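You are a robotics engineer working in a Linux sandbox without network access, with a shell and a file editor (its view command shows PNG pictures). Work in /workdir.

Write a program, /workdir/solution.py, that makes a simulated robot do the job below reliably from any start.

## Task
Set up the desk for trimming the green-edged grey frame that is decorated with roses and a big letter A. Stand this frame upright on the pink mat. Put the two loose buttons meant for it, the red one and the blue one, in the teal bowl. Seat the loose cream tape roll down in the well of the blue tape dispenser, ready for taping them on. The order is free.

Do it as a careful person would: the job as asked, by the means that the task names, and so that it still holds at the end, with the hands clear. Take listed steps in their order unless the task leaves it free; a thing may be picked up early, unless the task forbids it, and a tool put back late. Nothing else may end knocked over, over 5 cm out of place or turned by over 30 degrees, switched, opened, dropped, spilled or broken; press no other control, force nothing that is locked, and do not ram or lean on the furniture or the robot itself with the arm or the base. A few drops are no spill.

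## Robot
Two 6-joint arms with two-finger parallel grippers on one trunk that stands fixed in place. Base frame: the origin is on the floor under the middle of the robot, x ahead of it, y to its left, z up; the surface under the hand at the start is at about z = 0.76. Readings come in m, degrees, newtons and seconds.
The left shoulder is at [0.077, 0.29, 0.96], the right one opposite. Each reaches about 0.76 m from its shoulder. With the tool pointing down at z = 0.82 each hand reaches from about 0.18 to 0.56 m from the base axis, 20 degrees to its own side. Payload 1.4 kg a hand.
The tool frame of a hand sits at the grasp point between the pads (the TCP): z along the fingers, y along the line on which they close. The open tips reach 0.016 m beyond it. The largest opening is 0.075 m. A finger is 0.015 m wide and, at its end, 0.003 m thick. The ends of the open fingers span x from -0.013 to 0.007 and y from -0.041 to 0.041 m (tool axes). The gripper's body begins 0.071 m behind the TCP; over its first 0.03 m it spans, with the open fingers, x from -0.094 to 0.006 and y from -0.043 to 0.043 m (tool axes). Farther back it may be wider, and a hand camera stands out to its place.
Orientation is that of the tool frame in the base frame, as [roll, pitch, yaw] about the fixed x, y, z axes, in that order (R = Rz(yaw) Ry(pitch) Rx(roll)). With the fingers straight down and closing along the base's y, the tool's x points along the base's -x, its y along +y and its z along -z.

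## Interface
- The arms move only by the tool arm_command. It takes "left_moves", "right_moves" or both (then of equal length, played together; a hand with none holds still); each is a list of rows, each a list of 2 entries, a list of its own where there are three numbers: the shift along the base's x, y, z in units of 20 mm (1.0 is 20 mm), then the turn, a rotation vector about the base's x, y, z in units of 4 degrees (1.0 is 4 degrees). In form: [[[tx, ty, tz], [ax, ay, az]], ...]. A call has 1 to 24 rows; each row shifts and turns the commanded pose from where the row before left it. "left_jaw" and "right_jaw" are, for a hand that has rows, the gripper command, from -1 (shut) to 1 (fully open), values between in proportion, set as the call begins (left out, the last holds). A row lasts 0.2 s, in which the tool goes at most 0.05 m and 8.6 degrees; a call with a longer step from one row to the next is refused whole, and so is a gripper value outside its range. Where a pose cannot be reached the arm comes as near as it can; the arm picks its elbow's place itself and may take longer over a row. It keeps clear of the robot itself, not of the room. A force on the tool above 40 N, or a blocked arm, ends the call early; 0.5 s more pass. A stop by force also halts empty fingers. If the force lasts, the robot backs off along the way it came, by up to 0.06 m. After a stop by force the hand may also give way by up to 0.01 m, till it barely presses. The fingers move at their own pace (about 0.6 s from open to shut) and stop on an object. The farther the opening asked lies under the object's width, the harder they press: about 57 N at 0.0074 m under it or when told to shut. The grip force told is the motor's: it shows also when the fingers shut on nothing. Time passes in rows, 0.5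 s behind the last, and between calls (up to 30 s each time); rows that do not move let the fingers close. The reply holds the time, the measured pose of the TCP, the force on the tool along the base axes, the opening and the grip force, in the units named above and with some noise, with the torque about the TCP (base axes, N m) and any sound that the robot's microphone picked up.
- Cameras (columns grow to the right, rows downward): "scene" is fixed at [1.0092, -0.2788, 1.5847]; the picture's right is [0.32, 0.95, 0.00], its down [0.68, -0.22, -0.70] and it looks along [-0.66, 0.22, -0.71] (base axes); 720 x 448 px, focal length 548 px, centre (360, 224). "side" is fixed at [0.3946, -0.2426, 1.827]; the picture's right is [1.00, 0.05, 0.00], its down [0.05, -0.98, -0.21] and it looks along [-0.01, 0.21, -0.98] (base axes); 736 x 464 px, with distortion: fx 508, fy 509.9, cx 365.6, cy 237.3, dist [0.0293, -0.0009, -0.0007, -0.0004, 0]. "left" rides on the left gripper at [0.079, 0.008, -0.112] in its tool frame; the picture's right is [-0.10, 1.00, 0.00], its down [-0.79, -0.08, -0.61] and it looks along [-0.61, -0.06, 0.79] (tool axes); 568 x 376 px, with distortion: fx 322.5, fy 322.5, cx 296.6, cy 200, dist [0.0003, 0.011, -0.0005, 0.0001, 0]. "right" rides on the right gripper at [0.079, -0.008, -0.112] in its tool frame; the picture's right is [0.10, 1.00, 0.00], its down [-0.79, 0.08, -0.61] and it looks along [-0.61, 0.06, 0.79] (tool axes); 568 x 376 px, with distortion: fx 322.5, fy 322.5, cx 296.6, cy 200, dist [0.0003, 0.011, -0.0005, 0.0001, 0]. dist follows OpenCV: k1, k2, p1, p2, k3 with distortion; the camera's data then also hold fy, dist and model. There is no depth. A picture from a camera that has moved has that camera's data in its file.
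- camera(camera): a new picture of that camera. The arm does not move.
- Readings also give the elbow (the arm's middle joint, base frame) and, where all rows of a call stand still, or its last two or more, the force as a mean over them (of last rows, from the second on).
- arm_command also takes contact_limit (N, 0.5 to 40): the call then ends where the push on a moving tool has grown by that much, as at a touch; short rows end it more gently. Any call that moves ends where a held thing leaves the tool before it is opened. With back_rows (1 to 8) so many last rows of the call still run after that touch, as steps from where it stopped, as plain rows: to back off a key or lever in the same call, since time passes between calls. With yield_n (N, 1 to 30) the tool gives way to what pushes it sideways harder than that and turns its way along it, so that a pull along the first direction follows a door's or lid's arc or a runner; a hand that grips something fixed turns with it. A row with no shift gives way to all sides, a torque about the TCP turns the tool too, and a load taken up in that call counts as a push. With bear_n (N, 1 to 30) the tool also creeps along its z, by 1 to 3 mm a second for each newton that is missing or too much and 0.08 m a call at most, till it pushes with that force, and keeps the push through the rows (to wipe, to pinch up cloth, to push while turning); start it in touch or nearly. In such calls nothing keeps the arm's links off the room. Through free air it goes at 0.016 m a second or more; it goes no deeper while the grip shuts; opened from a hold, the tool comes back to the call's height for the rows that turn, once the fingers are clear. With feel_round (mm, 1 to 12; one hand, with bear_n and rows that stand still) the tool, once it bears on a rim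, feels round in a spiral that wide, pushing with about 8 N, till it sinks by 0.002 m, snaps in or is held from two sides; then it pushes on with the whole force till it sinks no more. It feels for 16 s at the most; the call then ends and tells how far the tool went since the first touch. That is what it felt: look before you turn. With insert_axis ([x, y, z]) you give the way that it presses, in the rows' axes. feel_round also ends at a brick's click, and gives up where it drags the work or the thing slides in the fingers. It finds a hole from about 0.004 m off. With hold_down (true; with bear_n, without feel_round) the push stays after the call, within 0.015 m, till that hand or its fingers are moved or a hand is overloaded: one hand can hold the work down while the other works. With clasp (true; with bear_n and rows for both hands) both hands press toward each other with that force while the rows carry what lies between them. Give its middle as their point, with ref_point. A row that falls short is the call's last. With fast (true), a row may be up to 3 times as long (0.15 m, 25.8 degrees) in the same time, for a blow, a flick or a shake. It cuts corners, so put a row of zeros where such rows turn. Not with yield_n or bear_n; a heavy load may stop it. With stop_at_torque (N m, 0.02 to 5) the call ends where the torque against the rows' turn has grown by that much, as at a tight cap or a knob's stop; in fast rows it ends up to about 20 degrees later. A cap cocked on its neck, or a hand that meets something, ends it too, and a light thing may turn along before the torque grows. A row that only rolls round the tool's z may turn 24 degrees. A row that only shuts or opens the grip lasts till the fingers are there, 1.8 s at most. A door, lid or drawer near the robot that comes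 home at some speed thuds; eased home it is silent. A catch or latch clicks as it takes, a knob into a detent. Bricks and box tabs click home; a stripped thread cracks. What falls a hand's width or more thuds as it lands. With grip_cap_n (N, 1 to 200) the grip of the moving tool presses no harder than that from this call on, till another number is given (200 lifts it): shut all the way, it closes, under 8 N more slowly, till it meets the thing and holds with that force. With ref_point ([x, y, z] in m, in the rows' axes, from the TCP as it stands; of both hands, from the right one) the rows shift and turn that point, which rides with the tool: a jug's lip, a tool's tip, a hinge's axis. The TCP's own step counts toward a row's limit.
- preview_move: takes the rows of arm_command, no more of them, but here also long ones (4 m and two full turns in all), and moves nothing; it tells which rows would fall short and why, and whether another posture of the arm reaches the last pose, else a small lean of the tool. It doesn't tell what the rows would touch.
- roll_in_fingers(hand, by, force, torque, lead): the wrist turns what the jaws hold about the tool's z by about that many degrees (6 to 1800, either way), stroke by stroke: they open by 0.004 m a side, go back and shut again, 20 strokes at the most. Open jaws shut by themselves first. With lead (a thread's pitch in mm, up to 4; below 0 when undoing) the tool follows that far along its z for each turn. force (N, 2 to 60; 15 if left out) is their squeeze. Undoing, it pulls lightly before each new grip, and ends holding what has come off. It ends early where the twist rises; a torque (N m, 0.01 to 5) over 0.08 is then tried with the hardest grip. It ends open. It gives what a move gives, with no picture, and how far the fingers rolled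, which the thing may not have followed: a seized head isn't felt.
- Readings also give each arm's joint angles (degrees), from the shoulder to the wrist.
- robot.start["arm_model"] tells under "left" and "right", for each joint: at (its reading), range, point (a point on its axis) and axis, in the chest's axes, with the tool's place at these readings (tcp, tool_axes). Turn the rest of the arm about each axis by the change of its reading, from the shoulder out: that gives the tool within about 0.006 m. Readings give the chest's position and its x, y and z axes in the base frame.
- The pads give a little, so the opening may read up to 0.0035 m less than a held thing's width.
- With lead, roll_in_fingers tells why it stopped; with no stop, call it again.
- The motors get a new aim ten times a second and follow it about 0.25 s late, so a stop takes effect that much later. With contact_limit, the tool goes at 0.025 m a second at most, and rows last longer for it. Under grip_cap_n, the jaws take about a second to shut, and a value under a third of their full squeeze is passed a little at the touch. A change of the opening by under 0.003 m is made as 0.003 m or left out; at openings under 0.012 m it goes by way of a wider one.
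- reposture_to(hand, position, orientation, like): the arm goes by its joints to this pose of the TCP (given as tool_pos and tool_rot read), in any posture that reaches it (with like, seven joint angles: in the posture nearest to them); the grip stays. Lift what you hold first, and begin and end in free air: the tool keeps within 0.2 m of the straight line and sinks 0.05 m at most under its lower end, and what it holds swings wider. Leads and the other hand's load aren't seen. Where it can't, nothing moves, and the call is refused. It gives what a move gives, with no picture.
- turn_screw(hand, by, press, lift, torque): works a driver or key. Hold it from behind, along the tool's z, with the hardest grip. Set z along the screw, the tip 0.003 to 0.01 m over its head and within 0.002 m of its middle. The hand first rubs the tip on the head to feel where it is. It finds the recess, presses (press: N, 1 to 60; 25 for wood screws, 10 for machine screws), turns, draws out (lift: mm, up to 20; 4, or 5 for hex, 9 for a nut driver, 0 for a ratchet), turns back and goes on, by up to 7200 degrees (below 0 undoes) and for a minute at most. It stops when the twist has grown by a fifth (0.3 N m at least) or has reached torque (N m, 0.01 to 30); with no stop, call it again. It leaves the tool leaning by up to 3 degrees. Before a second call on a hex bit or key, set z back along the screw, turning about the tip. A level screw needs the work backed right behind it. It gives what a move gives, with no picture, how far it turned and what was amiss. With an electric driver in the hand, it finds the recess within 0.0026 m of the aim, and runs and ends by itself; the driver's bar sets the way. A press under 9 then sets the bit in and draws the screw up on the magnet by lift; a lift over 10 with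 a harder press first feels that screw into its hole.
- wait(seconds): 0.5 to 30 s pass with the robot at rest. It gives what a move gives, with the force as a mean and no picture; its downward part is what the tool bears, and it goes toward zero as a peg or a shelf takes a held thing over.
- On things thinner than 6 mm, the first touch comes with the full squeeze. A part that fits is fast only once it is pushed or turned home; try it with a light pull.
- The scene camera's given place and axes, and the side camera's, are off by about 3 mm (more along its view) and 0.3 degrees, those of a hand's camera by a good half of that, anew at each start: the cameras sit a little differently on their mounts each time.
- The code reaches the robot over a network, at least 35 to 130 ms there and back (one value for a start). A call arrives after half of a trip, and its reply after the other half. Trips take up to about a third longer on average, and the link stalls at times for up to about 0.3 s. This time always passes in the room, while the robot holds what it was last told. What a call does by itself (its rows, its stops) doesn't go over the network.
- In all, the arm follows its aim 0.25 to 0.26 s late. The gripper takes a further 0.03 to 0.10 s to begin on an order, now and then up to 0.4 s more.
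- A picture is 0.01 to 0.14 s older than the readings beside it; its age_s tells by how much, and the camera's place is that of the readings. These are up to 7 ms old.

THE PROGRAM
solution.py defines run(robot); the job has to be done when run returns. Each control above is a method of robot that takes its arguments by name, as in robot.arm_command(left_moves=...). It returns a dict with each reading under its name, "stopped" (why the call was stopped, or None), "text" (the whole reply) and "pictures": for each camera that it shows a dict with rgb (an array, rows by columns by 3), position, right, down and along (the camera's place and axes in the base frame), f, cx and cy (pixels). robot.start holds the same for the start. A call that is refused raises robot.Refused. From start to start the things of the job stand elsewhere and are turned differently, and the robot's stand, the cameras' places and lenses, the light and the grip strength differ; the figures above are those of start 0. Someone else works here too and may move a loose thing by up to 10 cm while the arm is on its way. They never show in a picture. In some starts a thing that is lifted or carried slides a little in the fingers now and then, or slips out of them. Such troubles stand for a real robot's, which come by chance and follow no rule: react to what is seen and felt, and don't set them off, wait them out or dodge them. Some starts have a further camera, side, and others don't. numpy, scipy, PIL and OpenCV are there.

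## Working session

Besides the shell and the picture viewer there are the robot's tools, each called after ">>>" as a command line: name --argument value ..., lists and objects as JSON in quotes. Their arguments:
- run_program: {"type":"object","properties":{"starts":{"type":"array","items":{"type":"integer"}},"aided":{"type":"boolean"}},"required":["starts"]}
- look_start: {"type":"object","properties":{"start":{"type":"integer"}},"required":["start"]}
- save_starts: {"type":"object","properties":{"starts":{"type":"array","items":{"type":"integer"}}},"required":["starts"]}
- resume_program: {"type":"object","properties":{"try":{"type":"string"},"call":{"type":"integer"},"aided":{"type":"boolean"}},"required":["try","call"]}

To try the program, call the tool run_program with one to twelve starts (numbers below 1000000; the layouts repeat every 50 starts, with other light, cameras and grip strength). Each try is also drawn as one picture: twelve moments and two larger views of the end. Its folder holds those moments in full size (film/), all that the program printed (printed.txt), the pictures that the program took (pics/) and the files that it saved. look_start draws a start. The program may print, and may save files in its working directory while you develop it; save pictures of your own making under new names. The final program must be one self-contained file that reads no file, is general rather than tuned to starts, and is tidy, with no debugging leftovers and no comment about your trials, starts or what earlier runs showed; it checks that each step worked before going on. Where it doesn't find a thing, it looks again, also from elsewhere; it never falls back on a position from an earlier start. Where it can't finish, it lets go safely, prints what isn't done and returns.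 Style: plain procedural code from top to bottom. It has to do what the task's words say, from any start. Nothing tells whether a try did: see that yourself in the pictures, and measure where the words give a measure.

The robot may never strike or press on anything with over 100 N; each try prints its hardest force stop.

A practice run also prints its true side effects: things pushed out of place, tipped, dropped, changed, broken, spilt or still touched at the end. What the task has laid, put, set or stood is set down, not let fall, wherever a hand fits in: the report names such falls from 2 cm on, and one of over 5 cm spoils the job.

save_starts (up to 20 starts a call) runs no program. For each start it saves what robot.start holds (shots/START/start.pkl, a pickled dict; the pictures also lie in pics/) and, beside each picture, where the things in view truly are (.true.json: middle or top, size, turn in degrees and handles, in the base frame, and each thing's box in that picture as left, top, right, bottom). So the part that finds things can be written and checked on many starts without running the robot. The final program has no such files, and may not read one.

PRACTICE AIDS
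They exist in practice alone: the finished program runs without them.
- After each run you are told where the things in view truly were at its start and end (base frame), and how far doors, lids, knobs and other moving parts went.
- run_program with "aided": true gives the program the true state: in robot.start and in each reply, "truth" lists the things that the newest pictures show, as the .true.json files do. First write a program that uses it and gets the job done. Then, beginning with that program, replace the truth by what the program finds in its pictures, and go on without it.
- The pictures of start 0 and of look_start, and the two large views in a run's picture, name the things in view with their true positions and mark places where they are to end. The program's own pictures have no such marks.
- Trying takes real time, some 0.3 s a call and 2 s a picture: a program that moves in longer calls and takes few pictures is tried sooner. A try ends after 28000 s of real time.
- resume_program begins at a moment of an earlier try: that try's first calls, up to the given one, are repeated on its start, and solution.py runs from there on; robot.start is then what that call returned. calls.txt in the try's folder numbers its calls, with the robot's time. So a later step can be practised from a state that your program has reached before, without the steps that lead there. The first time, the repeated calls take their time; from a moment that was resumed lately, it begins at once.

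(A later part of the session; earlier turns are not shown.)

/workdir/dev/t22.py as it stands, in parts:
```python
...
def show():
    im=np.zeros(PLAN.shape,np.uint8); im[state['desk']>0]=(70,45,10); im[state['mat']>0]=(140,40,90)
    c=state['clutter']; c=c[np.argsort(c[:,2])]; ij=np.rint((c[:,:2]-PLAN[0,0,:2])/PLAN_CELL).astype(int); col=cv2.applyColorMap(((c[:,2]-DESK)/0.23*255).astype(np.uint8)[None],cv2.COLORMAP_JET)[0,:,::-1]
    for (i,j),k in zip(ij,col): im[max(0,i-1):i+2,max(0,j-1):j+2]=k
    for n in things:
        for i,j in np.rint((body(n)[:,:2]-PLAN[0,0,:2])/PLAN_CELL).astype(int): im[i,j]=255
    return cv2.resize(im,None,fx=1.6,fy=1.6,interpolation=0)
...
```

>>> run_program --starts '[0,1,3]' --aided true

```text
start 0: the program ran to its end; ended at 755 s after 330 calls; force stops 0; side effects: tape dispenser tipped; tape strip tipped; tape strip on the floor; tape strip was pushed out of place; tape dispenser was pushed out of place; tape dispenser was dropped, not set down; picture: runs/011_start0/film.png
truly, at the start (base frame, m): decorated letter frame middle [0.359, 0.203, 0.829], turned 79.0 degrees; pink craft mat middle [0.658, -0.05, 0.761], turned -103.0 degrees; button middle [0.264, 0.121, 0.762], turned -127.0 degrees; bead bowl middle [0.431, -0.289, 0.783], turned -86.0 degrees; button middle [0.296, -0.176, 0.762], turned 26.0 degrees; tape roll middle [0.475, 0.113, 0.785], turned 49.0 degrees; tape dispenser well top [0.457, -0.11, 0.77], turned -90.0 degrees; frame strut middle [0.312, 0.208, 0.8], turned to 59.5 degrees (shut 0.0, open 60.0); tape strip middle [0.415, -0.11, 0.816], turned -90.0 degrees; tape dispenser middle [0.45, -0.11, 0.788], turned -90.0 degrees; ink pad middle [0.59, 0.28, 0.768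], turned -90.0 degrees; middle desk drawer middle [0.431, -0.05, 0.653], slid to 0.0 (shut 0.0, open 0.32); chipboard scrap middle [0.54, -0.251, 0.761], turned -65.0 degrees; rubber stamp middle [0.55, 0.39, 0.774], turned -90.0 degrees
truly, at the end (base frame, m): decorated letter frame middle [0.648, -0.032, 0.834], turned 71.0 degrees; pink craft mat middle [0.658, -0.05, 0.761], turned -103.0 degrees; button middle [0.43, -0.289, 0.769], turned -111.0 degrees; bead bowl middle [0.431, -0.289, 0.783], turned -86.0 degrees; button middle [0.429, -0.29, 0.772], turned 71.0 degrees; tape dispenser well top [0.394, 0.379, 0.787], turned 153.0 degrees; tape dispenser middle [0.406, 0.364, 0.786], turned 153.0 degrees; hole press lever middle [0.566, -0.46, 0.895], turned to -0.0 degrees (shut 0.0, open 30.0)
truly, parts that move: frame strut turns from 0 (shut) to 60 (open) degrees: 59.5 at the start, 59.4 to 59.5 on the way, 59.5 at the end; middle desk drawer slides from 0 (shut) to 320 (open) mm: 0 at the start, 0 to 0 on the way, 0 at the end; hole press lever turns from 0 (shut) to 30 (open) degrees: -0 at the start, -0 to -0 on the way, -0 at the end; hole press pin slides from 0 (shut) to 22 (open) mm: -0 at the start, -0 to -0 on the way, -0 at the end; left desk drawer slides from 0 (shut) to 320 (open) mm: 0 at the start, 0 to 0 on the way, 0 at the end; pencil box lid turns from 0 (shut) to 100 (open) degrees: -0 at the start, -0 to -0 on the way, -0 at the end
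Not done: the tape roll is not seated in the dispenser.

start 1: the program ran to its end; ended at 547 s after 329 calls; force stops 0; side effects: tape strip tipped; tape strip was pushed out of place; picture: runs/011_start1/film.png
truly, at the start (base frame, m): decorated letter frame middle [0.425, 0.215, 0.829], turned -179.0 degrees; pink craft mat middle [0.658, 0.0, 0.761], turned -103.0 degrees; button middle [0.348, 0.126, 0.762], turned -154.0 degrees; bead bowl middle [0.402, -0.335, 0.783], turned 166.0 degrees; button middle [0.295, -0.116, 0.762], turned -7.0 degrees; tape roll middle [0.414, 0.086, 0.785], turned -14.0 degrees; tape dispenser well top [0.457, -0.06, 0.77], turned -90.0 degrees; tape strip middle [0.415, -0.06, 0.816], turned -90.0 degrees; tape dispenser middle [0.45, -0.06, 0.788], turned -90.0 degrees; rubber stamp middle [0.55, 0.44, 0.774], turned -90.0 degrees; chipboard scrap middle [0.54, -0.201, 0.761], turned -65.0 degrees; frame strut middle [0.43, 0.167, 0.8], turned to 59.5 degrees (shut 0.0, open 60.0); wooden plaque middle [0.565, 0.56, 0.766], turned -87.0 degrees; hole press lever middle [0.566, -0.41, 0.895], turned to -0.0 degrees (shut 0.0, open 30.0); chipboard scrap middle [0.532, -0.329, 0.761], turned -20.0 degrees; ink pad middle [0.59, 0.33, 0.768], turned -90.0 degrees
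truly, at the end (base frame, m): decorated letter frame middle [0.631, 0.009, 0.831], turned 150.0 degrees; pink craft mat middle [0.658, 0.0, 0.761], turned -103.0 degrees; bead bowl middle [0.402, -0.335, 0.783], turned 166.0 degrees; button middle [0.404, -0.339, 0.772], turned 160.0 degrees; tape roll middle [0.457, -0.059, 0.795], turned 90.0 degrees; tape dispenser well top [0.458, -0.06, 0.77], turned -90.0 degrees; hole press lever middle [0.566, -0.41, 0.895], turned to -0.0 degrees (shut 0.0, open 30.0); embosser crank middle [0.543, -0.69, 0.872], turned to 0.0 degrees (shut 0.0, open 720.0)
truly, parts that move: frame strut turns from 0 (shut) to 60 (open) degrees: 59.5 at the start, 59.5 to 59.9 on the way, 59.6 at the end; hole press lever turns from 0 (shut) to 30 (open) degrees: -0 at the start, -0 to -0 on the way, -0 at the end; middle desk drawer slides from 0 (shut) to 320 (open) mm: 0 at the start, 0 to 0 on the way, 0 at the end; embosser crank turns from 0 (shut) to 720 (open) degrees: 0 at the start, 0 to 0 on the way, 0 at the end; hole press pin slides from 0 (shut) to 22 (open) mm: -0 at the start, -0 to -0 on the way, -0 at the end
Done.

start 3: the program ran to its end; ended at 358 s after 217 calls; force stops 0; side effects: none; picture: runs/011_start3/film.png
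truly, at the start (base frame, m): decorated letter frame middle [0.412, 0.291, 0.829], turned 154.0 degrees; pink craft mat middle [0.708, 0.05, 0.761], turned -103.0 degrees; button middle [0.542, 0.126, 0.762], turned -169.0 degrees; bead bowl middle [0.413, -0.233, 0.783], turned 122.0 degrees; button middle [0.34, 0.041, 0.762], turned -178.0 degrees; tape roll middle [0.444, 0.123, 0.785], turned 152.0 degrees; tape dispenser well top [0.507, -0.01, 0.77], turned -90.0 degrees; frame strut middle [0.394, 0.247, 0.8], turned to 59.5 degrees (shut 0.0, open 60.0); tape strip middle [0.465, -0.01, 0.816], turned -90.0 degrees; tape dispenser middle [0.5, -0.01, 0.788], turned -90.0 degrees; chipboard scrap middle [0.59, -0.151, 0.761], turned -65.0 degrees; ink pad middle [0.64, 0.38, 0.768], turned -90.0 degrees; middle desk drawer middle [0.481, 0.05, 0.653], slid to 0.0 (shut 0.0, open 0.32); rubber stamp middle [0.6, 0.49, 0.774], turned -90.0 degrees
truly, at the end (base frame, m): decorated letter frame middle [0.702, 0.057, 0.831], turned 70.0 degrees; pink craft mat middle [0.708, 0.05, 0.761], turned -103.0 degrees; button middle [0.41, -0.232, 0.772], turned -176.0 degrees; bead bowl middle [0.413, -0.233, 0.783], turned 122.0 degrees; button middle [0.413, -0.235, 0.769], turned 137.0 degrees; tape roll middle [0.507, -0.01, 0.795], turned -91.0 degrees; tape dispenser well top [0.508, -0.01, 0.77], turned -90.0 degrees
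truly, parts that move: frame strut turns from 0 (shut) to 60 (open) degrees: 59.5 at the start, 58.3 to 59.5 on the way, 58.3 at the end; middle desk drawer slides from 0 (shut) to 320 (open) mm: 0 at the start, 0 to 0 on the way, 0 at the end; hole press lever turns from 0 (shut) to 30 (open) degrees: -0 at the start, -0 to -0 on the way, -0 at the end; hole press pin slides from 0 (shut) to 22 (open) mm: -0 at the start, -0 to -0 on the way, -0 at the end
Done.
```

```bash
cd /workdir/runs; cat > /workdir/dev/show.sh <<'E'
#!/bin/bash
# show.sh run [pattern-from] [pattern-to]
sed -e 's/stopped in row/STOP/; s/ (left hand)//; s/ (right hand)//; s/right_jaw/jaw/; s/left_jaw/jaw/; s/.grip_cap_n.: 200, //' /workdir/runs/$1/say.txt | sed -n "/${2:-.}/,/${3:-ZZZ}/p" | cut -c1-${W:-150}
E
chmod +x /workdir/dev/show.sh; /workdir/dev/show.sh 011_start0 'PLAN' 'ZZZ' | head -90
```

```text
PLAN roll left final 7.2 place [ 0.472 -0.114  0.783] skew [0. 0. 0.] q [ 25.  47.  76.  47.  87. -20.] [ 53.  54.  65.  34. 120.  42.]
  #23 t=68.7 l n=1 {'jaw': 0.28} [0.2312, 0.5032, 1.1286] F [-1.4, -0.3, -1.2] gap 0.0479 0.0  
  #24 t=74.1 l n=23  [0.4656, 0.1225, 0.8631] F [-5.6, 3.1, 0.0] gap 0.0479 0.0  
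  #27 t=75.3 l n=1  [0.4656, 0.1224, 0.8632] F [-3.1, 2.1, 0.8] gap 0.0479 0.1  
  pic#28 l  q=0.80 a=858 chi=8 [0.  1.  3.5 0.6 0.5 0.3]
refit roll [478.  108.3 785.5] yaw 49 err [ 3.  -4.7  0.5] 0.5 [1.64 1.64] False
  #29 t=77.9 l n=7  [0.4701, 0.1148, 0.8346] F [-1.1, 1.4, 1.3] gap 0.0479 0.0  
  #30 t=79.9 l n=7  [0.4753, 0.1118, 0.8086] F [-3.7, 1.4, 1.1] gap 0.0479 0.0  
  #31 t=80.7 l n=1  [0.4751, 0.1116, 0.8086] F [0.0, 0.9, 1.8] gap 0.0479 0.1  
  pic#32 l  q=0.72 a=452 chi=1 [-0.2 -0.6  0.5  0.2  0.1  0.1]
refit roll [477.3 108.6 785.5] yaw 49 err [ 2.3 -4.4  0.5] -0.0 [1.18 0.79] False
  #33 t=82.4 l n=2 {'jaw': -1.0} [0.4746, 0.112, 0.807] F [3.1, -1.2, 3.0] gap 0.0182 56.6  
took roll left
  #34 t=84.8 l n=9  [0.4732, 0.1135, 0.8568] F [-3.1, 2.2, -3.1] gap 0.0182 57.2  
  #35 t=89.5 l n=16  [0.4422, -0.1123, 0.8709] F [0.9, 0.4, 0.3] gap 0.0182 56.4  
  #36 t=90.2 l n=1  [0.4422, -0.1124, 0.8708] F [0.3, -0.1, 1.4] gap 0.0182 57.1  
  pic#37 l  q=0.79 a=906 chi=5 [-1.3  1.7 -2.1  0.1  0.4 -0.3]
refit dispenser [ 452.8 -113.8  788. ] yaw -0 err [ 2.8 -3.8  0. ] -0.4 [1.25 0.67] False
regauge roll [ 456.9 -114.1  850.5] yaw 89 err [ 0.9 -4.1  0.5] -1.0 [0.99] [-1.6  0.3  1.4  9.7 -0.8 -3.8]
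  #40 t=92.8 l n=5  [0.444, -0.1096, 0.8639] F [-3.1, 4.8, 0.8] gap 0.0182 57.5  
  #41 t=94.2 l n=4  [0.4443, -0.111, 0.8621] F [-3.6, 5.9, 0.4] gap 0.0182 57.1  
  #42 t=95.6 l n=4  [0.4451, -0.113, 0.8625] F [-4.7, 5.6, -0.6] gap 0.0182 56.5  
over [ 0.1 -0.8 82.8]
  #43 t=97.2 l n=5  [0.4474, -0.1162, 0.8612] F [1.1, -2.6, 3.7] gap 0.0182 57.1  
  #44 t=98.8 l n=5  [0.4475, -0.1158, 0.8611] F [3.7, -6.3, 2.7] gap 0.0182 56.9  
blocked [ 2.7 -4.1 81.3]
  #45 t=100.6 l n=6  [0.4442, -0.1099, 0.8689] F [-6.4, 7.6, -1.5] gap 0.0182 57.5  
  #46 t=102.1 l n=4  [0.4443, -0.1124, 0.874] F [0.7, -1.9, 0.4] gap 0.0182 56.8  
  #47 t=102.8 l n=1  [0.4438, -0.1129, 0.8741] F [-0.1, 0.1, -1.0] gap 0.0182 57.4  
  pic#48 l  q=0.80 a=936 chi=2 [-0.7 -0.3 -0.8  0.   0.  -0.1]
refit dispenser [ 452.8 -113.6  788. ] yaw -1 err [ 2.8 -3.6 -0. ] -0.6 [1.35 0.6 ] False
regauge roll [ 458.1 -115.   853.4] yaw 89 err [ 2.1 -3.   0.4] -0.9 [1.02] [ 0.4 -0.3  0.2  7.6  9.5 -2.9]
  #51 t=105.4 l n=5  [0.4455, -0.1111, 0.8649] F [3.5, -5.6, -0.5] gap 0.0182 57.3  
over [ 0.4  0.8 83.9]
  #52 t=107.4 l n=7  [0.4445, -0.1124, 0.8551] F [-0.8, 0.8, 1.4] gap 0.0182 57.7  
  #53 t=109.0 l n=5  [0.4462, -0.1096, 0.846] F [-0.5, 0.4, 1.1] gap 0.0179 56.6  
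  #54 t=109.8 l n=1  [0.4462, -0.1096, 0.8459] F [-1.2, 0.0, 0.4] gap 0.0179 57.2  
  pic#55 l  q=0.82 a=736 chi=6 [-1.8 -0.4  0.5 -0.   0.2 -0.4]
  #56 t=111.5 l n=4  [0.4463, -0.1095, 0.8448] F [-2.0, 1.7, 0.5] gap 0.0179 57.2  
near [ 0.   0.9 64.4]
  #57 t=113.1 l n=5  [0.4455, -0.1122, 0.8376] F [-1.5, 1.5, 2.3] gap 0.0179 56.4  
  #58 t=114.5 l n=4  [0.4467, -0.1109, 0.8374] F [1.2, -3.5, 3.7] gap 0.0179 57.0  
  #59 t=115.9 l n=4  [0.4451, -0.1108, 0.8311] F [0.4, 0.2, 1.5] gap 0.0179 56.8  
down [-1.1 -0.6 51. ] 54.7
  #60 t=121.7 l n=2 {'jaw': -0.040000000000000036} [0.445, -0.1108, 0.8306] F [-1.9, 2.0, 2.0] gap 0.019 0.2  
  #61 t=124.3 l n=10  [0.3984, -0.0967, 0.8436] F [3.1, -4.2, -6.4] gap 0.0193 0.1  
  #62 t=125.1 l n=1  [0.3983, -0.0967, 0.8436] F [2.3, -4.1, -6.1] gap 0.0193 0.1  
  pic#63 l  q=0.84 a=724 chi=4 [ 0.7  1.8 -0.9  0.2  0.2 -0.1]
seated roll [ 461.1 -115.4  815.2] yaw 88 err [ 51.1 -22.4  10.2] -2.4 [0.74]
setback
  #66 t=128.0 l n=8  [0.3594, -0.0908, 0.8669] F [2.5, -3.1, -7.0] gap 0.0193 0.1  
  #67 t=133.2 l n=23  [0.2326, 0.5036, 1.1306] F [2.2, 0.9, 2.5] gap 0.0361 0.1  ['thud, thud, thud, thud']
  #68 t=137.4 l n=18  [0.3737, 0.3, 1.1183] F [0.7, 2.6, 2.3] gap 0.0361 0.0  
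  pic#69 l  q=0.79 a=1917 chi=2 [-0.1  2.7 -1.  -0.2  0.   0.2]
  #70 t=143.4 l n=24  [0.3095, 0.086, 1.0698] F [-1.9, 1.3, -2.9] gap 0.0361 0.1  
  pic#71 l  q=0.86 a=2456 chi=1 [-0.9  0.6 -0.2 -0.1 -0.3  0.1]
  #72 t=148.8 l n=21  [0.3034, 0.2651, 1.111] F [0.2, -2.1, 1.7] gap 0.0361 0.1  
  pic#73 l  q=0.85 a=2427 chi=3 [-1.  -1.  -1.4 -0.2 -0.2 -0.3]
  #74 t=154.8 l n=24  [0.2414, 0.487, 1.124] F [-0.8, -2.3, -4.6] gap 0.0361 0.0  
  #75 t=156.2 l n=4  [0.2309, 0.5034, 1.1288] F [-1.4, -2.1, -3.7] gap 0.0361 0.1  
  #76 t=160.4 r n=18  [0.3746, -0.3006, 1.1196] F [1.0, -2.0, 1.8] gap 0.075 0.1  
  pic#77 r  q=0.90 a=2416 chi=1 [-0.9 -0.8  1.3  0.2  0.  -0. ]
  #78 t=166.4 r n=24  [0.3093, -0.0854, 1.0697] F [-2.2, -2.5, -3.1] gap 0.075 0.0  
  pic#79 r  q=0.81 a=2337 chi=1 [ 0.9  0.1 -0.5 -0.2 -0.  -0.1]
  #80 t=171.7 r n=21  [0.3043, -0.2651, 1.1105] F [-0.3, 0.4, 1.9] gap 0.075 0.2  
  pic#81 r  q=0.93 a=2557 chi=5 [-1.9  1.4 -1.3  0.2 -0.3  0.4]
  #82 t=177.8 r n=24  [0.2412, -0.4868, 1.1233] F [-2.7, 2.6, -5.2] gap 0.075 0.0  
  #83 t=179.2 r n=4  [0.2312, -0.5033, 1.1283] F [-2.0, 2.5, -5.5] gap 0.075 0.0  
find frame [362.6 199.4 829. ] yaw 79 err [ 3.6 -3.6  0. ] 0.1 [1.72 1.92]
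find dispenser [406.  358.6 788. ] yaw 63 err [ 0.  -5.4  2. ] 0.2 [0.9  0.22]
find bowl [ 431.1 -293.4  783. ] yaw 0 err [ 0.1 -4.4  0. ] [2.08 2.28]
find roll [ 236.2 -433.4  785.5] yaw 0 [0.83]
find red button [267.  117.4 762. ] yaw 0 err [ 3.  -3.6  0. ] [1.5 0.  1.7]
find blue button [ 298.1 -180.3  762. ] yaw 0 err [ 2.1 -4.3  0. ] [ 2.01 -0.    2.2 ]
  #86 t=192.1 l n=16  [0.3349, 0.3037, 1.1526] F [0.9, 2.8, 3.2] gap 0.0361 0.1  
  pic#87 l  q=0.70 a=1649 chi=2 [-0.9  0.9 -1.6 -0.2 -0.   0.3]
  #88 t=197.6 l n=22  [0.2672, 0.04, 1.0752] F [-1.1, 2.5, -1.6] gap 0.0361 0.0  
  pic#89 l  q=0.82 a=2426 chi=3 [ 0.5  2.   1.5 -0.  -0.1  0. ]
  #90 t=202.5 l n=19  [0.2812, 0.293, 1.0973] F [0.0, -2.4, 1.1] gap 0.0361 0.0  
  pic#91 l  q=0.79 a=1932 chi=1 [ 0.3 -0.6 -0.3 -0.1 -0.1 -0.2]
  #92 t=208.4 l n=24  [0.2345, 0.4944, 1.127] F [0.2, -3.1, -3.8] gap 0.0361 0.1  
  #93 t=209.7 l n=3  [0.2299, 0.5034, 1.128] F [-1.5, -2.2, -4.0] gap 0.0361 0.1  
  #94 t=213.5 r n=16  [0.3425, -0.3253, 1.1449] F [0.9, -2.7, 2.0] gap 0.075 0.0  
  pic#95 r  q=0.84 a=2057 chi=1 [-0.4 -1.2  1.1  0.3  0.  -0. ]
  #96 t=219.2 r n=23  [0.2717, -0.0277, 1.0592] F [0.8, -1.5, -0.9] gap 0.075 0.0  
  pic#97 r  q=0.77 a=2234 chi=2 [ 0.9 -1.  -0.4 -0.3  0.  -0.1]
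  #98 t=224.7 r n=22  [0.2895, -0.1973, 1.1223] F [-0.7, 1.1, 2.1] gap 0.075 0.1  
  pic#99 r  q=0.73 a=1793 chi=3 [-0.7  1.7  1.1  0.1  0.1  0.4]
  #100 t=230.6 r n=24  [0.2576, -0.4656, 1.1251] F [-2.7, 3.1, -5.8] gap 0.075 0.0  
  #101 t=232.4 r n=6  [0.2315, -0.5043, 1.1293] F [-0.9, 2.1, -3.0] gap 0.075 0.1  
```

View /workdir/runs/011_start0/film.png

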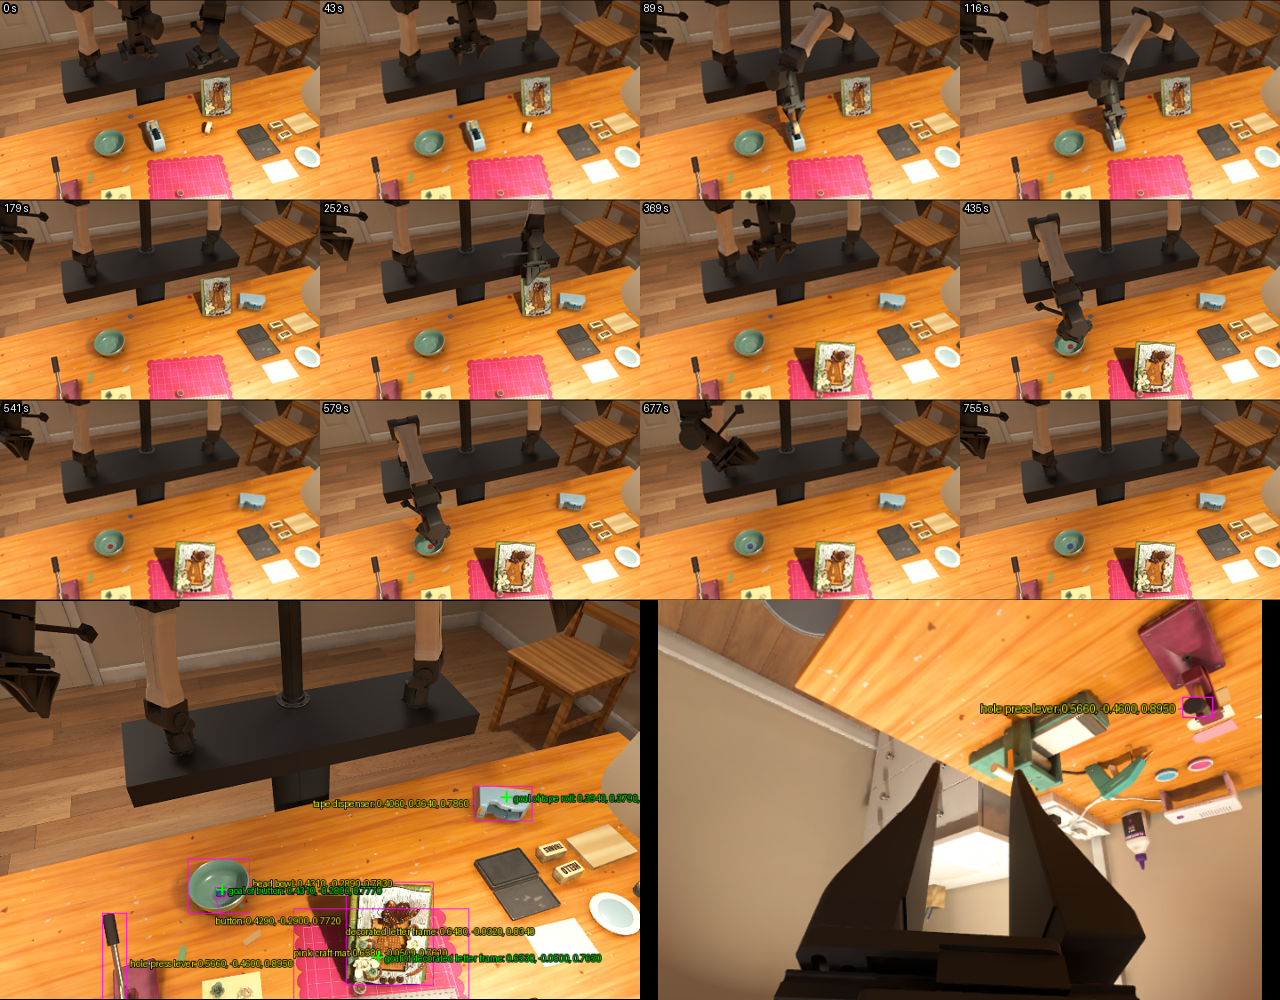

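```bash
cd /workdir/dev; ./show.sh 011_start1 'took roll' 'PLAN frame' | grep -v 'pic#' | head -150 | cut -c1-125
```

```text
took roll left
  #35 t=88.0 l n=9  [0.4106, 0.0849, 0.8619] F [-0.7, 0.7, -2.0] gap 0.0184 58.3  
  #36 t=94.3 l n=24  [0.4434, -0.0567, 0.8839] F [3.6, -3.8, 1.0] gap 0.0182 57.9  
  #37 t=95.8 l n=4  [0.4477, -0.0623, 0.8744] F [-2.9, 4.0, 1.0] gap 0.0182 57.7  
  #38 t=96.7 l n=1  [0.4477, -0.0623, 0.8744] F [-2.4, 4.0, -0.6] gap 0.0182 58.0  
refit dispenser [450.3 -62.4 788. ] yaw -0 err [ 0.3 -2.4  0. ] -0.2 [1.32 0.56] False
regauge roll [455.5 -62.8 850.3] yaw 90 err [ 0.5 -1.8  0.3] 0.4 [1.06] [-0.9 -0.4  0.1 -8.  11.2  5.8]
  #42 t=99.3 l n=4  [0.4496, -0.0632, 0.8753] F [-2.2, 2.3, 0.7] gap 0.0182 58.2  
  #43 t=101.0 l n=5  [0.4473, -0.0592, 0.8667] F [4.0, -4.1, 0.3] gap 0.0182 57.5  
  #44 t=102.7 l n=5  [0.4506, -0.064, 0.8754] F [0.0, -0.4, -2.0] gap 0.0182 57.8  
  #45 t=104.4 l n=5  [0.4477, -0.0619, 0.8685] F [2.1, -2.2, 0.4] gap 0.0182 58.0  
  #46 t=105.9 l n=4  [0.4482, -0.0624, 0.8687] F [1.0, -0.8, 0.6] gap 0.0182 58.3  
  #47 t=107.4 l n=4  [0.4501, -0.0614, 0.8697] F [5.2, -6.0, 0.4] gap 0.0182 58.1  
over [ 1.4  1.2 85.5]
  #48 t=109.2 l n=6  [0.4479, -0.0639, 0.8614] F [0.8, 0.8, 1.0] gap 0.0182 58.4  
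  #49 t=111.0 l n=5  [0.4493, -0.0617, 0.8488] F [-3.1, 4.1, -0.1] gap 0.018 57.5  
  #50 t=111.8 l n=1  [0.4493, -0.0617, 0.8488] F [-2.5, 2.7, -0.5] gap 0.018 58.0  
  #52 t=113.7 l n=4  [0.4501, -0.0615, 0.8492] F [-1.3, 2.0, 0.9] gap 0.018 58.2  
near [-0.3  0.1 64.3]
  #53 t=115.3 l n=5  [0.4522, -0.0624, 0.842] F [-0.3, -0.3, 1.5] gap 0.018 58.3  
  #54 t=116.8 l n=4  [0.451, -0.0635, 0.8407] F [2.0, -2.4, 1.8] gap 0.018 58.2  
  #55 t=118.2 l n=4  [0.4519, -0.0622, 0.8405] F [-0.5, 0.1, 1.2] gap 0.018 57.8  
down [ 2.4 -0.7 56.5] 52.2
  #56 t=120.1 l n=6  [0.4491, -0.0605, 0.8429] F [-3.5, 4.2, -0.2] gap 0.018 57.7  
  #57 t=121.6 l n=4  [0.4528, -0.0618, 0.848] F [-4.4, 3.9, 0.4] gap 0.018 58.3  
  #58 t=123.0 l n=4  [0.4553, -0.0622, 0.8489] F [-2.8, 1.9, 0.6] gap 0.018 57.9  
  #59 t=124.5 l n=4  [0.4525, -0.061, 0.8469] F [-0.4, 0.4, 0.1] gap 0.018 57.8  
  #60 t=126.0 l n=4  [0.4543, -0.0635, 0.846] F [0.8, -2.0, 0.3] gap 0.018 57.4  
  #61 t=127.4 l n=4  [0.4532, -0.0592, 0.8462] F [-2.0, 1.8, -0.9] gap 0.018 57.9  
  #62 t=129.1 l n=5  [0.4549, -0.0636, 0.8471] F [-0.2, 1.4, 0.5] gap 0.018 58.7  
near [ 4.6 -1.9 62.6]
  #63 t=130.8 l n=5  [0.4529, -0.0623, 0.8414] F [3.3, -3.7, 2.8] gap 0.018 57.8  
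  #64 t=132.5 l n=5  [0.4528, -0.0621, 0.8407] F [-3.1, 2.5, 2.3] gap 0.018 57.9  
  #65 t=134.0 l n=4  [0.4529, -0.062, 0.8404] F [0.0, -1.4, 6.0] gap 0.018 58.0  
down [ 2.4 -0.9 55.9] 52.2
  #66 t=135.7 l n=5  [0.4513, -0.0619, 0.8436] F [-3.5, 4.6, -0.2] gap 0.018 58.0  
  #67 t=137.3 l n=5  [0.4508, -0.0624, 0.8438] F [-1.2, 3.2, -0.3] gap 0.018 58.3  
  #68 t=138.8 l n=4  [0.4504, -0.0625, 0.8436] F [0.3, 0.7, 0.2] gap 0.018 58.0  
  #69 t=140.3 l n=4  [0.4423, -0.0599, 0.8407] F [-6.7, 8.6, -0.4] gap 0.018 58.0  
  #70 t=142.2 l n=6  [0.4473, -0.0617, 0.8487] F [7.3, -8.4, -1.8] gap 0.018 58.2  
near [-3.3 -0.1 64.1]
  #71 t=144.2 l n=7  [0.4475, -0.0622, 0.84] F [-0.4, -0.3, 0.9] gap 0.018 58.4  
  #72 t=145.7 l n=4  [0.4486, -0.0629, 0.8377] F [-0.2, 0.6, 2.5] gap 0.018 58.0  
down [-1.3 -1.5 53.7] 52.2
  #73 t=147.0 l n=2 {'jaw': -0.040000000000000036} [0.4477, -0.0623, 0.8346] F [-2.0, 2.5, 1.0] gap 0.036 0.1  
  #74 t=149.7 l n=10  [0.4193, -0.0611, 0.881] F [3.8, -3.2, -0.5] gap 0.036 0.0  
  #75 t=150.6 l n=1  [0.4192, -0.0611, 0.8811] F [3.6, -3.8, -0.5] gap 0.036 0.1  
seated roll [457.6 -61.6 795.3] yaw 90 err [ 0.6 -2.6  0.3] -0.2 [1.86]
PLAN frame right final 6.7 place [0.628 0.004 0.762] skew [0. 0. 0.] q [49. 42. 82. 16. 78. 53.] [25. 43. 79. 16. 82. 59.]
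```

```bash
cd /workdir/dev; wc -l src/*.py; cat src/p1.py
```

```text
  267 src/p1.py
  233 src/p2.py
  260 src/p3.py
   63 src/p4.py
   25 src/p4a.py
  222 src/p5.py
  427 src/p6.py
 1497 total
"""Stand the decorated frame on the pink mat, seat the tape roll, put two buttons in the bowl.

Places are kept in the frame of the scene camera. Each picture of a hand's camera is laid onto the
wood grain that this camera sees, which tells where the hand truly is. Things are found by fitting
simple models of their colours and edges to the pictures.
"""
import cv2
import numpy as np
from scipy import ndimage
from scipy.spatial import cKDTree
from scipy.spatial.transform import Rotation

DESK = 0.76
X, Y, Z = np.eye(3)
SIDE = {"left": 1.0, "right": -1.0}
OTHER = {"left": "right", "right": "left"}
state = {}
arms = {}
things = {}
rng = np.random.default_rng(0)


# ---------------------------------------------------------------- geometry

def unit(v):
    return v / np.linalg.norm(v, axis=-1, keepdims=True)


def pose(rotation=np.eye(3), place=(0.0, 0.0, 0.0)):
    """4 x 4 poses from rotations and places, with any leading axes."""
    shape = np.broadcast_shapes(np.shape(rotation)[:-2], np.shape(place)[:-1])
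    T = np.zeros(shape + (4, 4))
    T[..., :3, :3], T[..., :3, 3], T[..., 3, 3] = rotation, place, 1
    return T


def shift(by):
    return pose(place=by)


def twist(x):
    """Poses from a shift (m) and a rotation vector (rad)."""
    x = np.asarray(x, float)
    rotation = Rotation.from_rotvec(x.reshape(-1, 6)[:, 3:]).as_matrix()
    return pose(rotation.reshape(x.shape[:-1] + (3, 3)), x[..., :3])


def untwist(T):
    turns = Rotation.from_matrix(T[..., :3, :3].reshape(-1, 3, 3)).as_rotvec()
    return np.concatenate([T[..., :3, 3], turns.reshape(T.shape[:-2] + (3,))], -1)


def turn(axis, degrees):
    vector = np.radians(degrees)[..., None] * axis
    return twist(np.concatenate([0 * vector, vector], -1))


def inverse(T):
    rotation = np.swapaxes(T[..., :3, :3], -1, -2)
    return pose(rotation, -(rotation @ T[..., :3, 3:])[..., 0])


def difference(T, base):
    """The shift and the rotation vector, in base axes, that lead from the pose base to T."""
    return np.concatenate([T[..., :3, 3] - base[:3, 3], untwist(T @ inverse(base))[..., 3:]], -1)


def carry(T, points):
    return points @ np.swapaxes(T[..., :3, :3], -1, -2) + T[..., None, :3, 3]


def standing(x, y, yaw):
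    return shift(np.stack(np.broadcast_arrays(x, y, DESK), -1)) @ turn(Z, yaw)


def block(*axes):
    return np.stack(np.meshgrid(*axes, indexing="ij"), -1).reshape(-1, len(axes))


def span(low, high, step):
    return np.linspace(low, high, int(round((high - low) / step)) + 1)


# ---------------------------------------------------------------- the arms

UPPER_ARM, FOREARM, WRIST, HAND, CRANK, BEND = 0.264, 0.2522, 0.0739, 0.1664, 0.044, np.radians(13.76)
LOW = np.array([-148.0, -88, 24, -88, 2, -118])
HIGH = np.array([173.0, 118, 175, 88, 178, 118])
PARK = np.array([-50.0, -10, 80, 80, 90, 0])


def arm_plane(azimuth, pitch):
    """A direction in the arm's upright plane, pitched from straight up, and that plane's normal."""
    out = np.stack([np.cos(azimuth), np.sin(azimuth), 0 * azimuth], -1)
    return np.sin(pitch)[..., None] * out + np.cos(pitch)[..., None] * Z, np.cross(Z, out)


def shoulder(hand):
    return np.array([0.06, 0.3 * SIDE[hand], 0.96])


def chain(hand, q):
    """Tool pose, elbow and wrist at the joint angles q."""
    side, q = SIDE[hand], np.radians(q)
    azimuth, pitch = -side * q[..., 0], q[..., 1:4].sum(-1)
    along, normal = arm_plane(azimuth, pitch)
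    across = np.cross(normal, along)
    elbow = shoulder(hand) + 0.02 * np.cross(normal, Z) + UPPER_ARM * arm_plane(azimuth, q[..., 1])[0]
    wrist = elbow + FOREARM * arm_plane(azimuth, q[..., 1] + q[..., 2] - BEND)[0]
    swing, roll = side * (q[..., 4:5] - np.pi / 2), -side * q[..., 5:6]
    z = np.cos(swing) * along + np.sin(swing) * normal
    x = np.cos(roll) * across + np.sin(roll) * np.cross(z, across)
    tool = pose(np.stack([x, np.cross(z, x), z], -1), wrist + WRIST * along + HAND * z + CRANK * x)
    return tool, elbow, wrist


def solve_joints(hand, T):
    """Joint angles for the tool pose T, NaN where it is out of reach."""
    side, x, z = SIDE[hand], T[..., :3, 0], T[..., :3, 2]
    v = T[..., :3, 3] - HAND * z - CRANK * x - shoulder(hand)
    azimuth = np.arctan2(v[..., 1], v[..., 0])
    pitch = np.arctan2(z[..., 0] * np.cos(azimuth) + z[..., 1] * np.sin(azimuth), z[..., 2]) % (2 * np.pi)
    along, normal = arm_plane(azimuth, pitch)
    across = np.cross(normal, along)
    out, up = np.hypot(v[..., 0], v[..., 1]) - 0.02 - WRIST * np.sin(pitch), v[..., 2] - WRIST * np.cos(pitch)
    cosine = (out**2 + up**2 - UPPER_ARM**2 - FOREARM**2) / (2 * UPPER_ARM * FOREARM)
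    elbow = np.arccos(np.where(np.abs(cosine) < 1, cosine, np.nan))
    lift = np.arctan2(out, up) - np.arctan2(FOREARM * np.sin(elbow), UPPER_ARM + FOREARM * np.cos(elbow))
    swing = np.arcsin(np.clip((z * normal).sum(-1), -1, 1))
    roll = np.arctan2((x * np.cross(z, across)).sum(-1), (x * across).sum(-1))
    return np.degrees(np.stack([-side * azimuth, lift, elbow + BEND, pitch - lift - elbow - BEND,
                                np.pi / 2 + side * swing, -side * roll], -1))


def margin(q):
    """Degrees left to the nearest joint limit."""
    return np.nan_to_num(np.minimum(q - LOW, HIGH - q).min(-1), nan=-99.0)


# How far an arm may lie off its readings: six joint offsets, a twist of the whole arm about the
# middle of the desk, and a twist of the tool that holds only near the present posture.
ERROR_SPREAD = np.array([1.5, 1.5, 2, 3, 2.5, 2] + [0.007] * 2 + [0.004] + [0.007] * 3 + [0.0015] * 3 + [0.005] * 3)
MIDDLE = shift([0.45, 0, DESK])


def true_pose(hand, q, error=None):
    error = arms[hand]["error"] if error is None else error
    whole = MIDDLE @ twist(error[..., 6:12]) @ inverse(MIDDLE)
    return whole @ chain(hand, q + error[..., :6])[0] @ twist(error[..., 12:])


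def joints_for(hand, T):
    """The joint readings at which the tool truly has the pose T."""
    error = arms[hand]["error"]
    whole = MIDDLE @ twist(error[6:12]) @ inverse(MIDDLE)
    return solve_joints(hand, inverse(whole) @ T @ inverse(twist(error[12:]))) - error[:6]


def joints(hand):
    return np.array(state["reply"][hand + "_joint angles"])[[0, 1, 3, 4, 5, 6]]


def tool(hand):
    return true_pose(hand, joints(hand))


def gap(hand):
    return state["reply"][hand + "_finger_gap"]


def send(hand, aims, **options):
    """Play a list of joint aims as rows. False if the arm did not get through them."""
    arm = arms[hand]
    for first in range(0, len(aims), 24):
        part = aims[first:first + 24]
        T = chain(hand, np.vstack([arm["aim"], part]))[0]
        shifts = np.diff(T[:, :3, 3], axis=0) / 0.02
        turns = np.degrees(untwist(T[1:] @ inverse(T[:-1]))[:, 3:]) / 4
        rows = np.stack([shifts, turns], 1).tolist()
        state["reply"] = state["robot"].arm_command(**{hand + "_moves": rows}, **options)
        arm["aim"] = part[-1]
        if state["reply"]["stopped"] or np.abs(joints(hand) - arm["aim"]).max() > 7:
            arm["aim"], arm["drag"] = joints(hand), np.zeros(6)
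            return False
    return True


def friction(q):
    """Degrees by which the joints trail their aims; the shoulder trails more as it reaches out."""
    return np.array([0.2, 0.48 + 0.007 * max(q[1], 0), 0.33, 0.33, 0.35, 0.3])


def follow(hand, path, speed, exact=False):
    """Go through these joint readings, easing in and out and leading each joint by its friction.

    With exact, whatever else now lies between aim and reading is taken to last.
    """
    arm = arms[hand]
    path = np.vstack([joints(hand), path])
    path = np.vstack([np.linspace(a, b, 12, endpoint=False) for a, b in zip(path, path[1:])] + [path[-1]])
    offset, drags = arm["aim"] - path[0] - arm["drag"], [arm["drag"]]
    for q, change in zip(path, np.diff(path, axis=0)):
        drags.append(np.clip(drags[-1] + 3 * change, -friction(q), friction(q)))
    aims = path + drags + offset * np.linspace(1, float(exact), len(path))[:, None]
    T = chain(hand, aims)[0]
    steps = untwist(inverse(T[:-1]) @ T[1:])
    length = np.maximum(np.linalg.norm(steps[:, :3], axis=1), 0.33 * np.linalg.norm(steps[:, 3:], axis=1))
    done = np.r_[0, np.cumsum(length + 1e-9)]
    count = int(done[-1] / (0.2 * speed)) + 3
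    pace = np.minimum(np.minimum(np.arange(count), np.arange(count)[::-1]) + 1, 3)
    marks = np.r_[np.cumsum(pace) / pace.sum(), 1] * done[-1]
    arm["drag"] = drags[-1]
    return send(hand, np.stack([np.interp(marks, done, column) for column in aims.T], 1))


def line(hand, start, end, count=6):
    """Joint readings along the straight way between two tool poses."""
    part = np.linspace(0, 1, count + 1)[1:, None]
    T = start @ twist(part * untwist(inverse(start) @ end))
    return joints_for(hand, T)


def slide(hand, end, speed=0.05, exact=True):
    path = line(hand, tool(hand), end)
    return margin(path).min() > -3 and follow(hand, np.clip(path, LOW - 3, HIGH), speed, exact)


def trim(hand, goal, tolerance):
    """Correct the tool's pose. A small miss across the desk is left to the wrist, which sticks least."""
    for _ in range(6):
        q, T = joints(hand), tool(hand)
        miss = difference(goal, T)
        if np.linalg.norm(miss * [1, 1, 1, 0.08, 0.08, 0.12]) > tolerance + 0.0045:
            moved = slide(hand, goal)
        elif np.hypot(*miss[:2]) > tolerance:
            wrist = np.eye(6)[3:5]
            slope = (true_pose(hand, q + wrist) - T)[:, :3, 3] * [1, 1, 0.3]
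            moved = follow(hand, [q + (miss[:3] * [1, 1, 0.3]) @ np.linalg.pinv(slope) @ wrist], 0.05, exact=True)
        else:
            break
        if not moved:
            break
    return np.linalg.norm(difference(goal, tool(hand))[:3]) < tolerance + 0.006


def sink(hand, goal, beyond=0.0):
    """Lower the tool in short steps to the goal's place, and up to beyond further, till it bears on something.

    Gives the height over the goal at which it ends.
    """
    lowest, lag = goal[2, 3] - beyond, 0.0
    for _ in range(12):
        T = tool(hand)
        height = max(T[2, 3] - 0.01, lowest)
        if T[2, 3] < lowest + 0.0015 or not slide(hand, pose(T[:3, :3], np.r_[goal[:2, 3], height]), 0.04):
            break
        lag += tool(hand)[2, 3] - height
        if lag > 0.012 or (lag > 0.003 and state["reply"][hand + "_contact_force"][2] > 3.8):
            break
    return tool(hand)[2, 3] - goal[2, 3]


def set_fingers(hand, opening, rows=1, **options):
    options[hand + "_jaw"] = float(np.clip(opening / 0.0375 - 1, -1, 1))
    return send(hand, np.tile(arms[hand]["aim"], (rows, 1)), **options)
```

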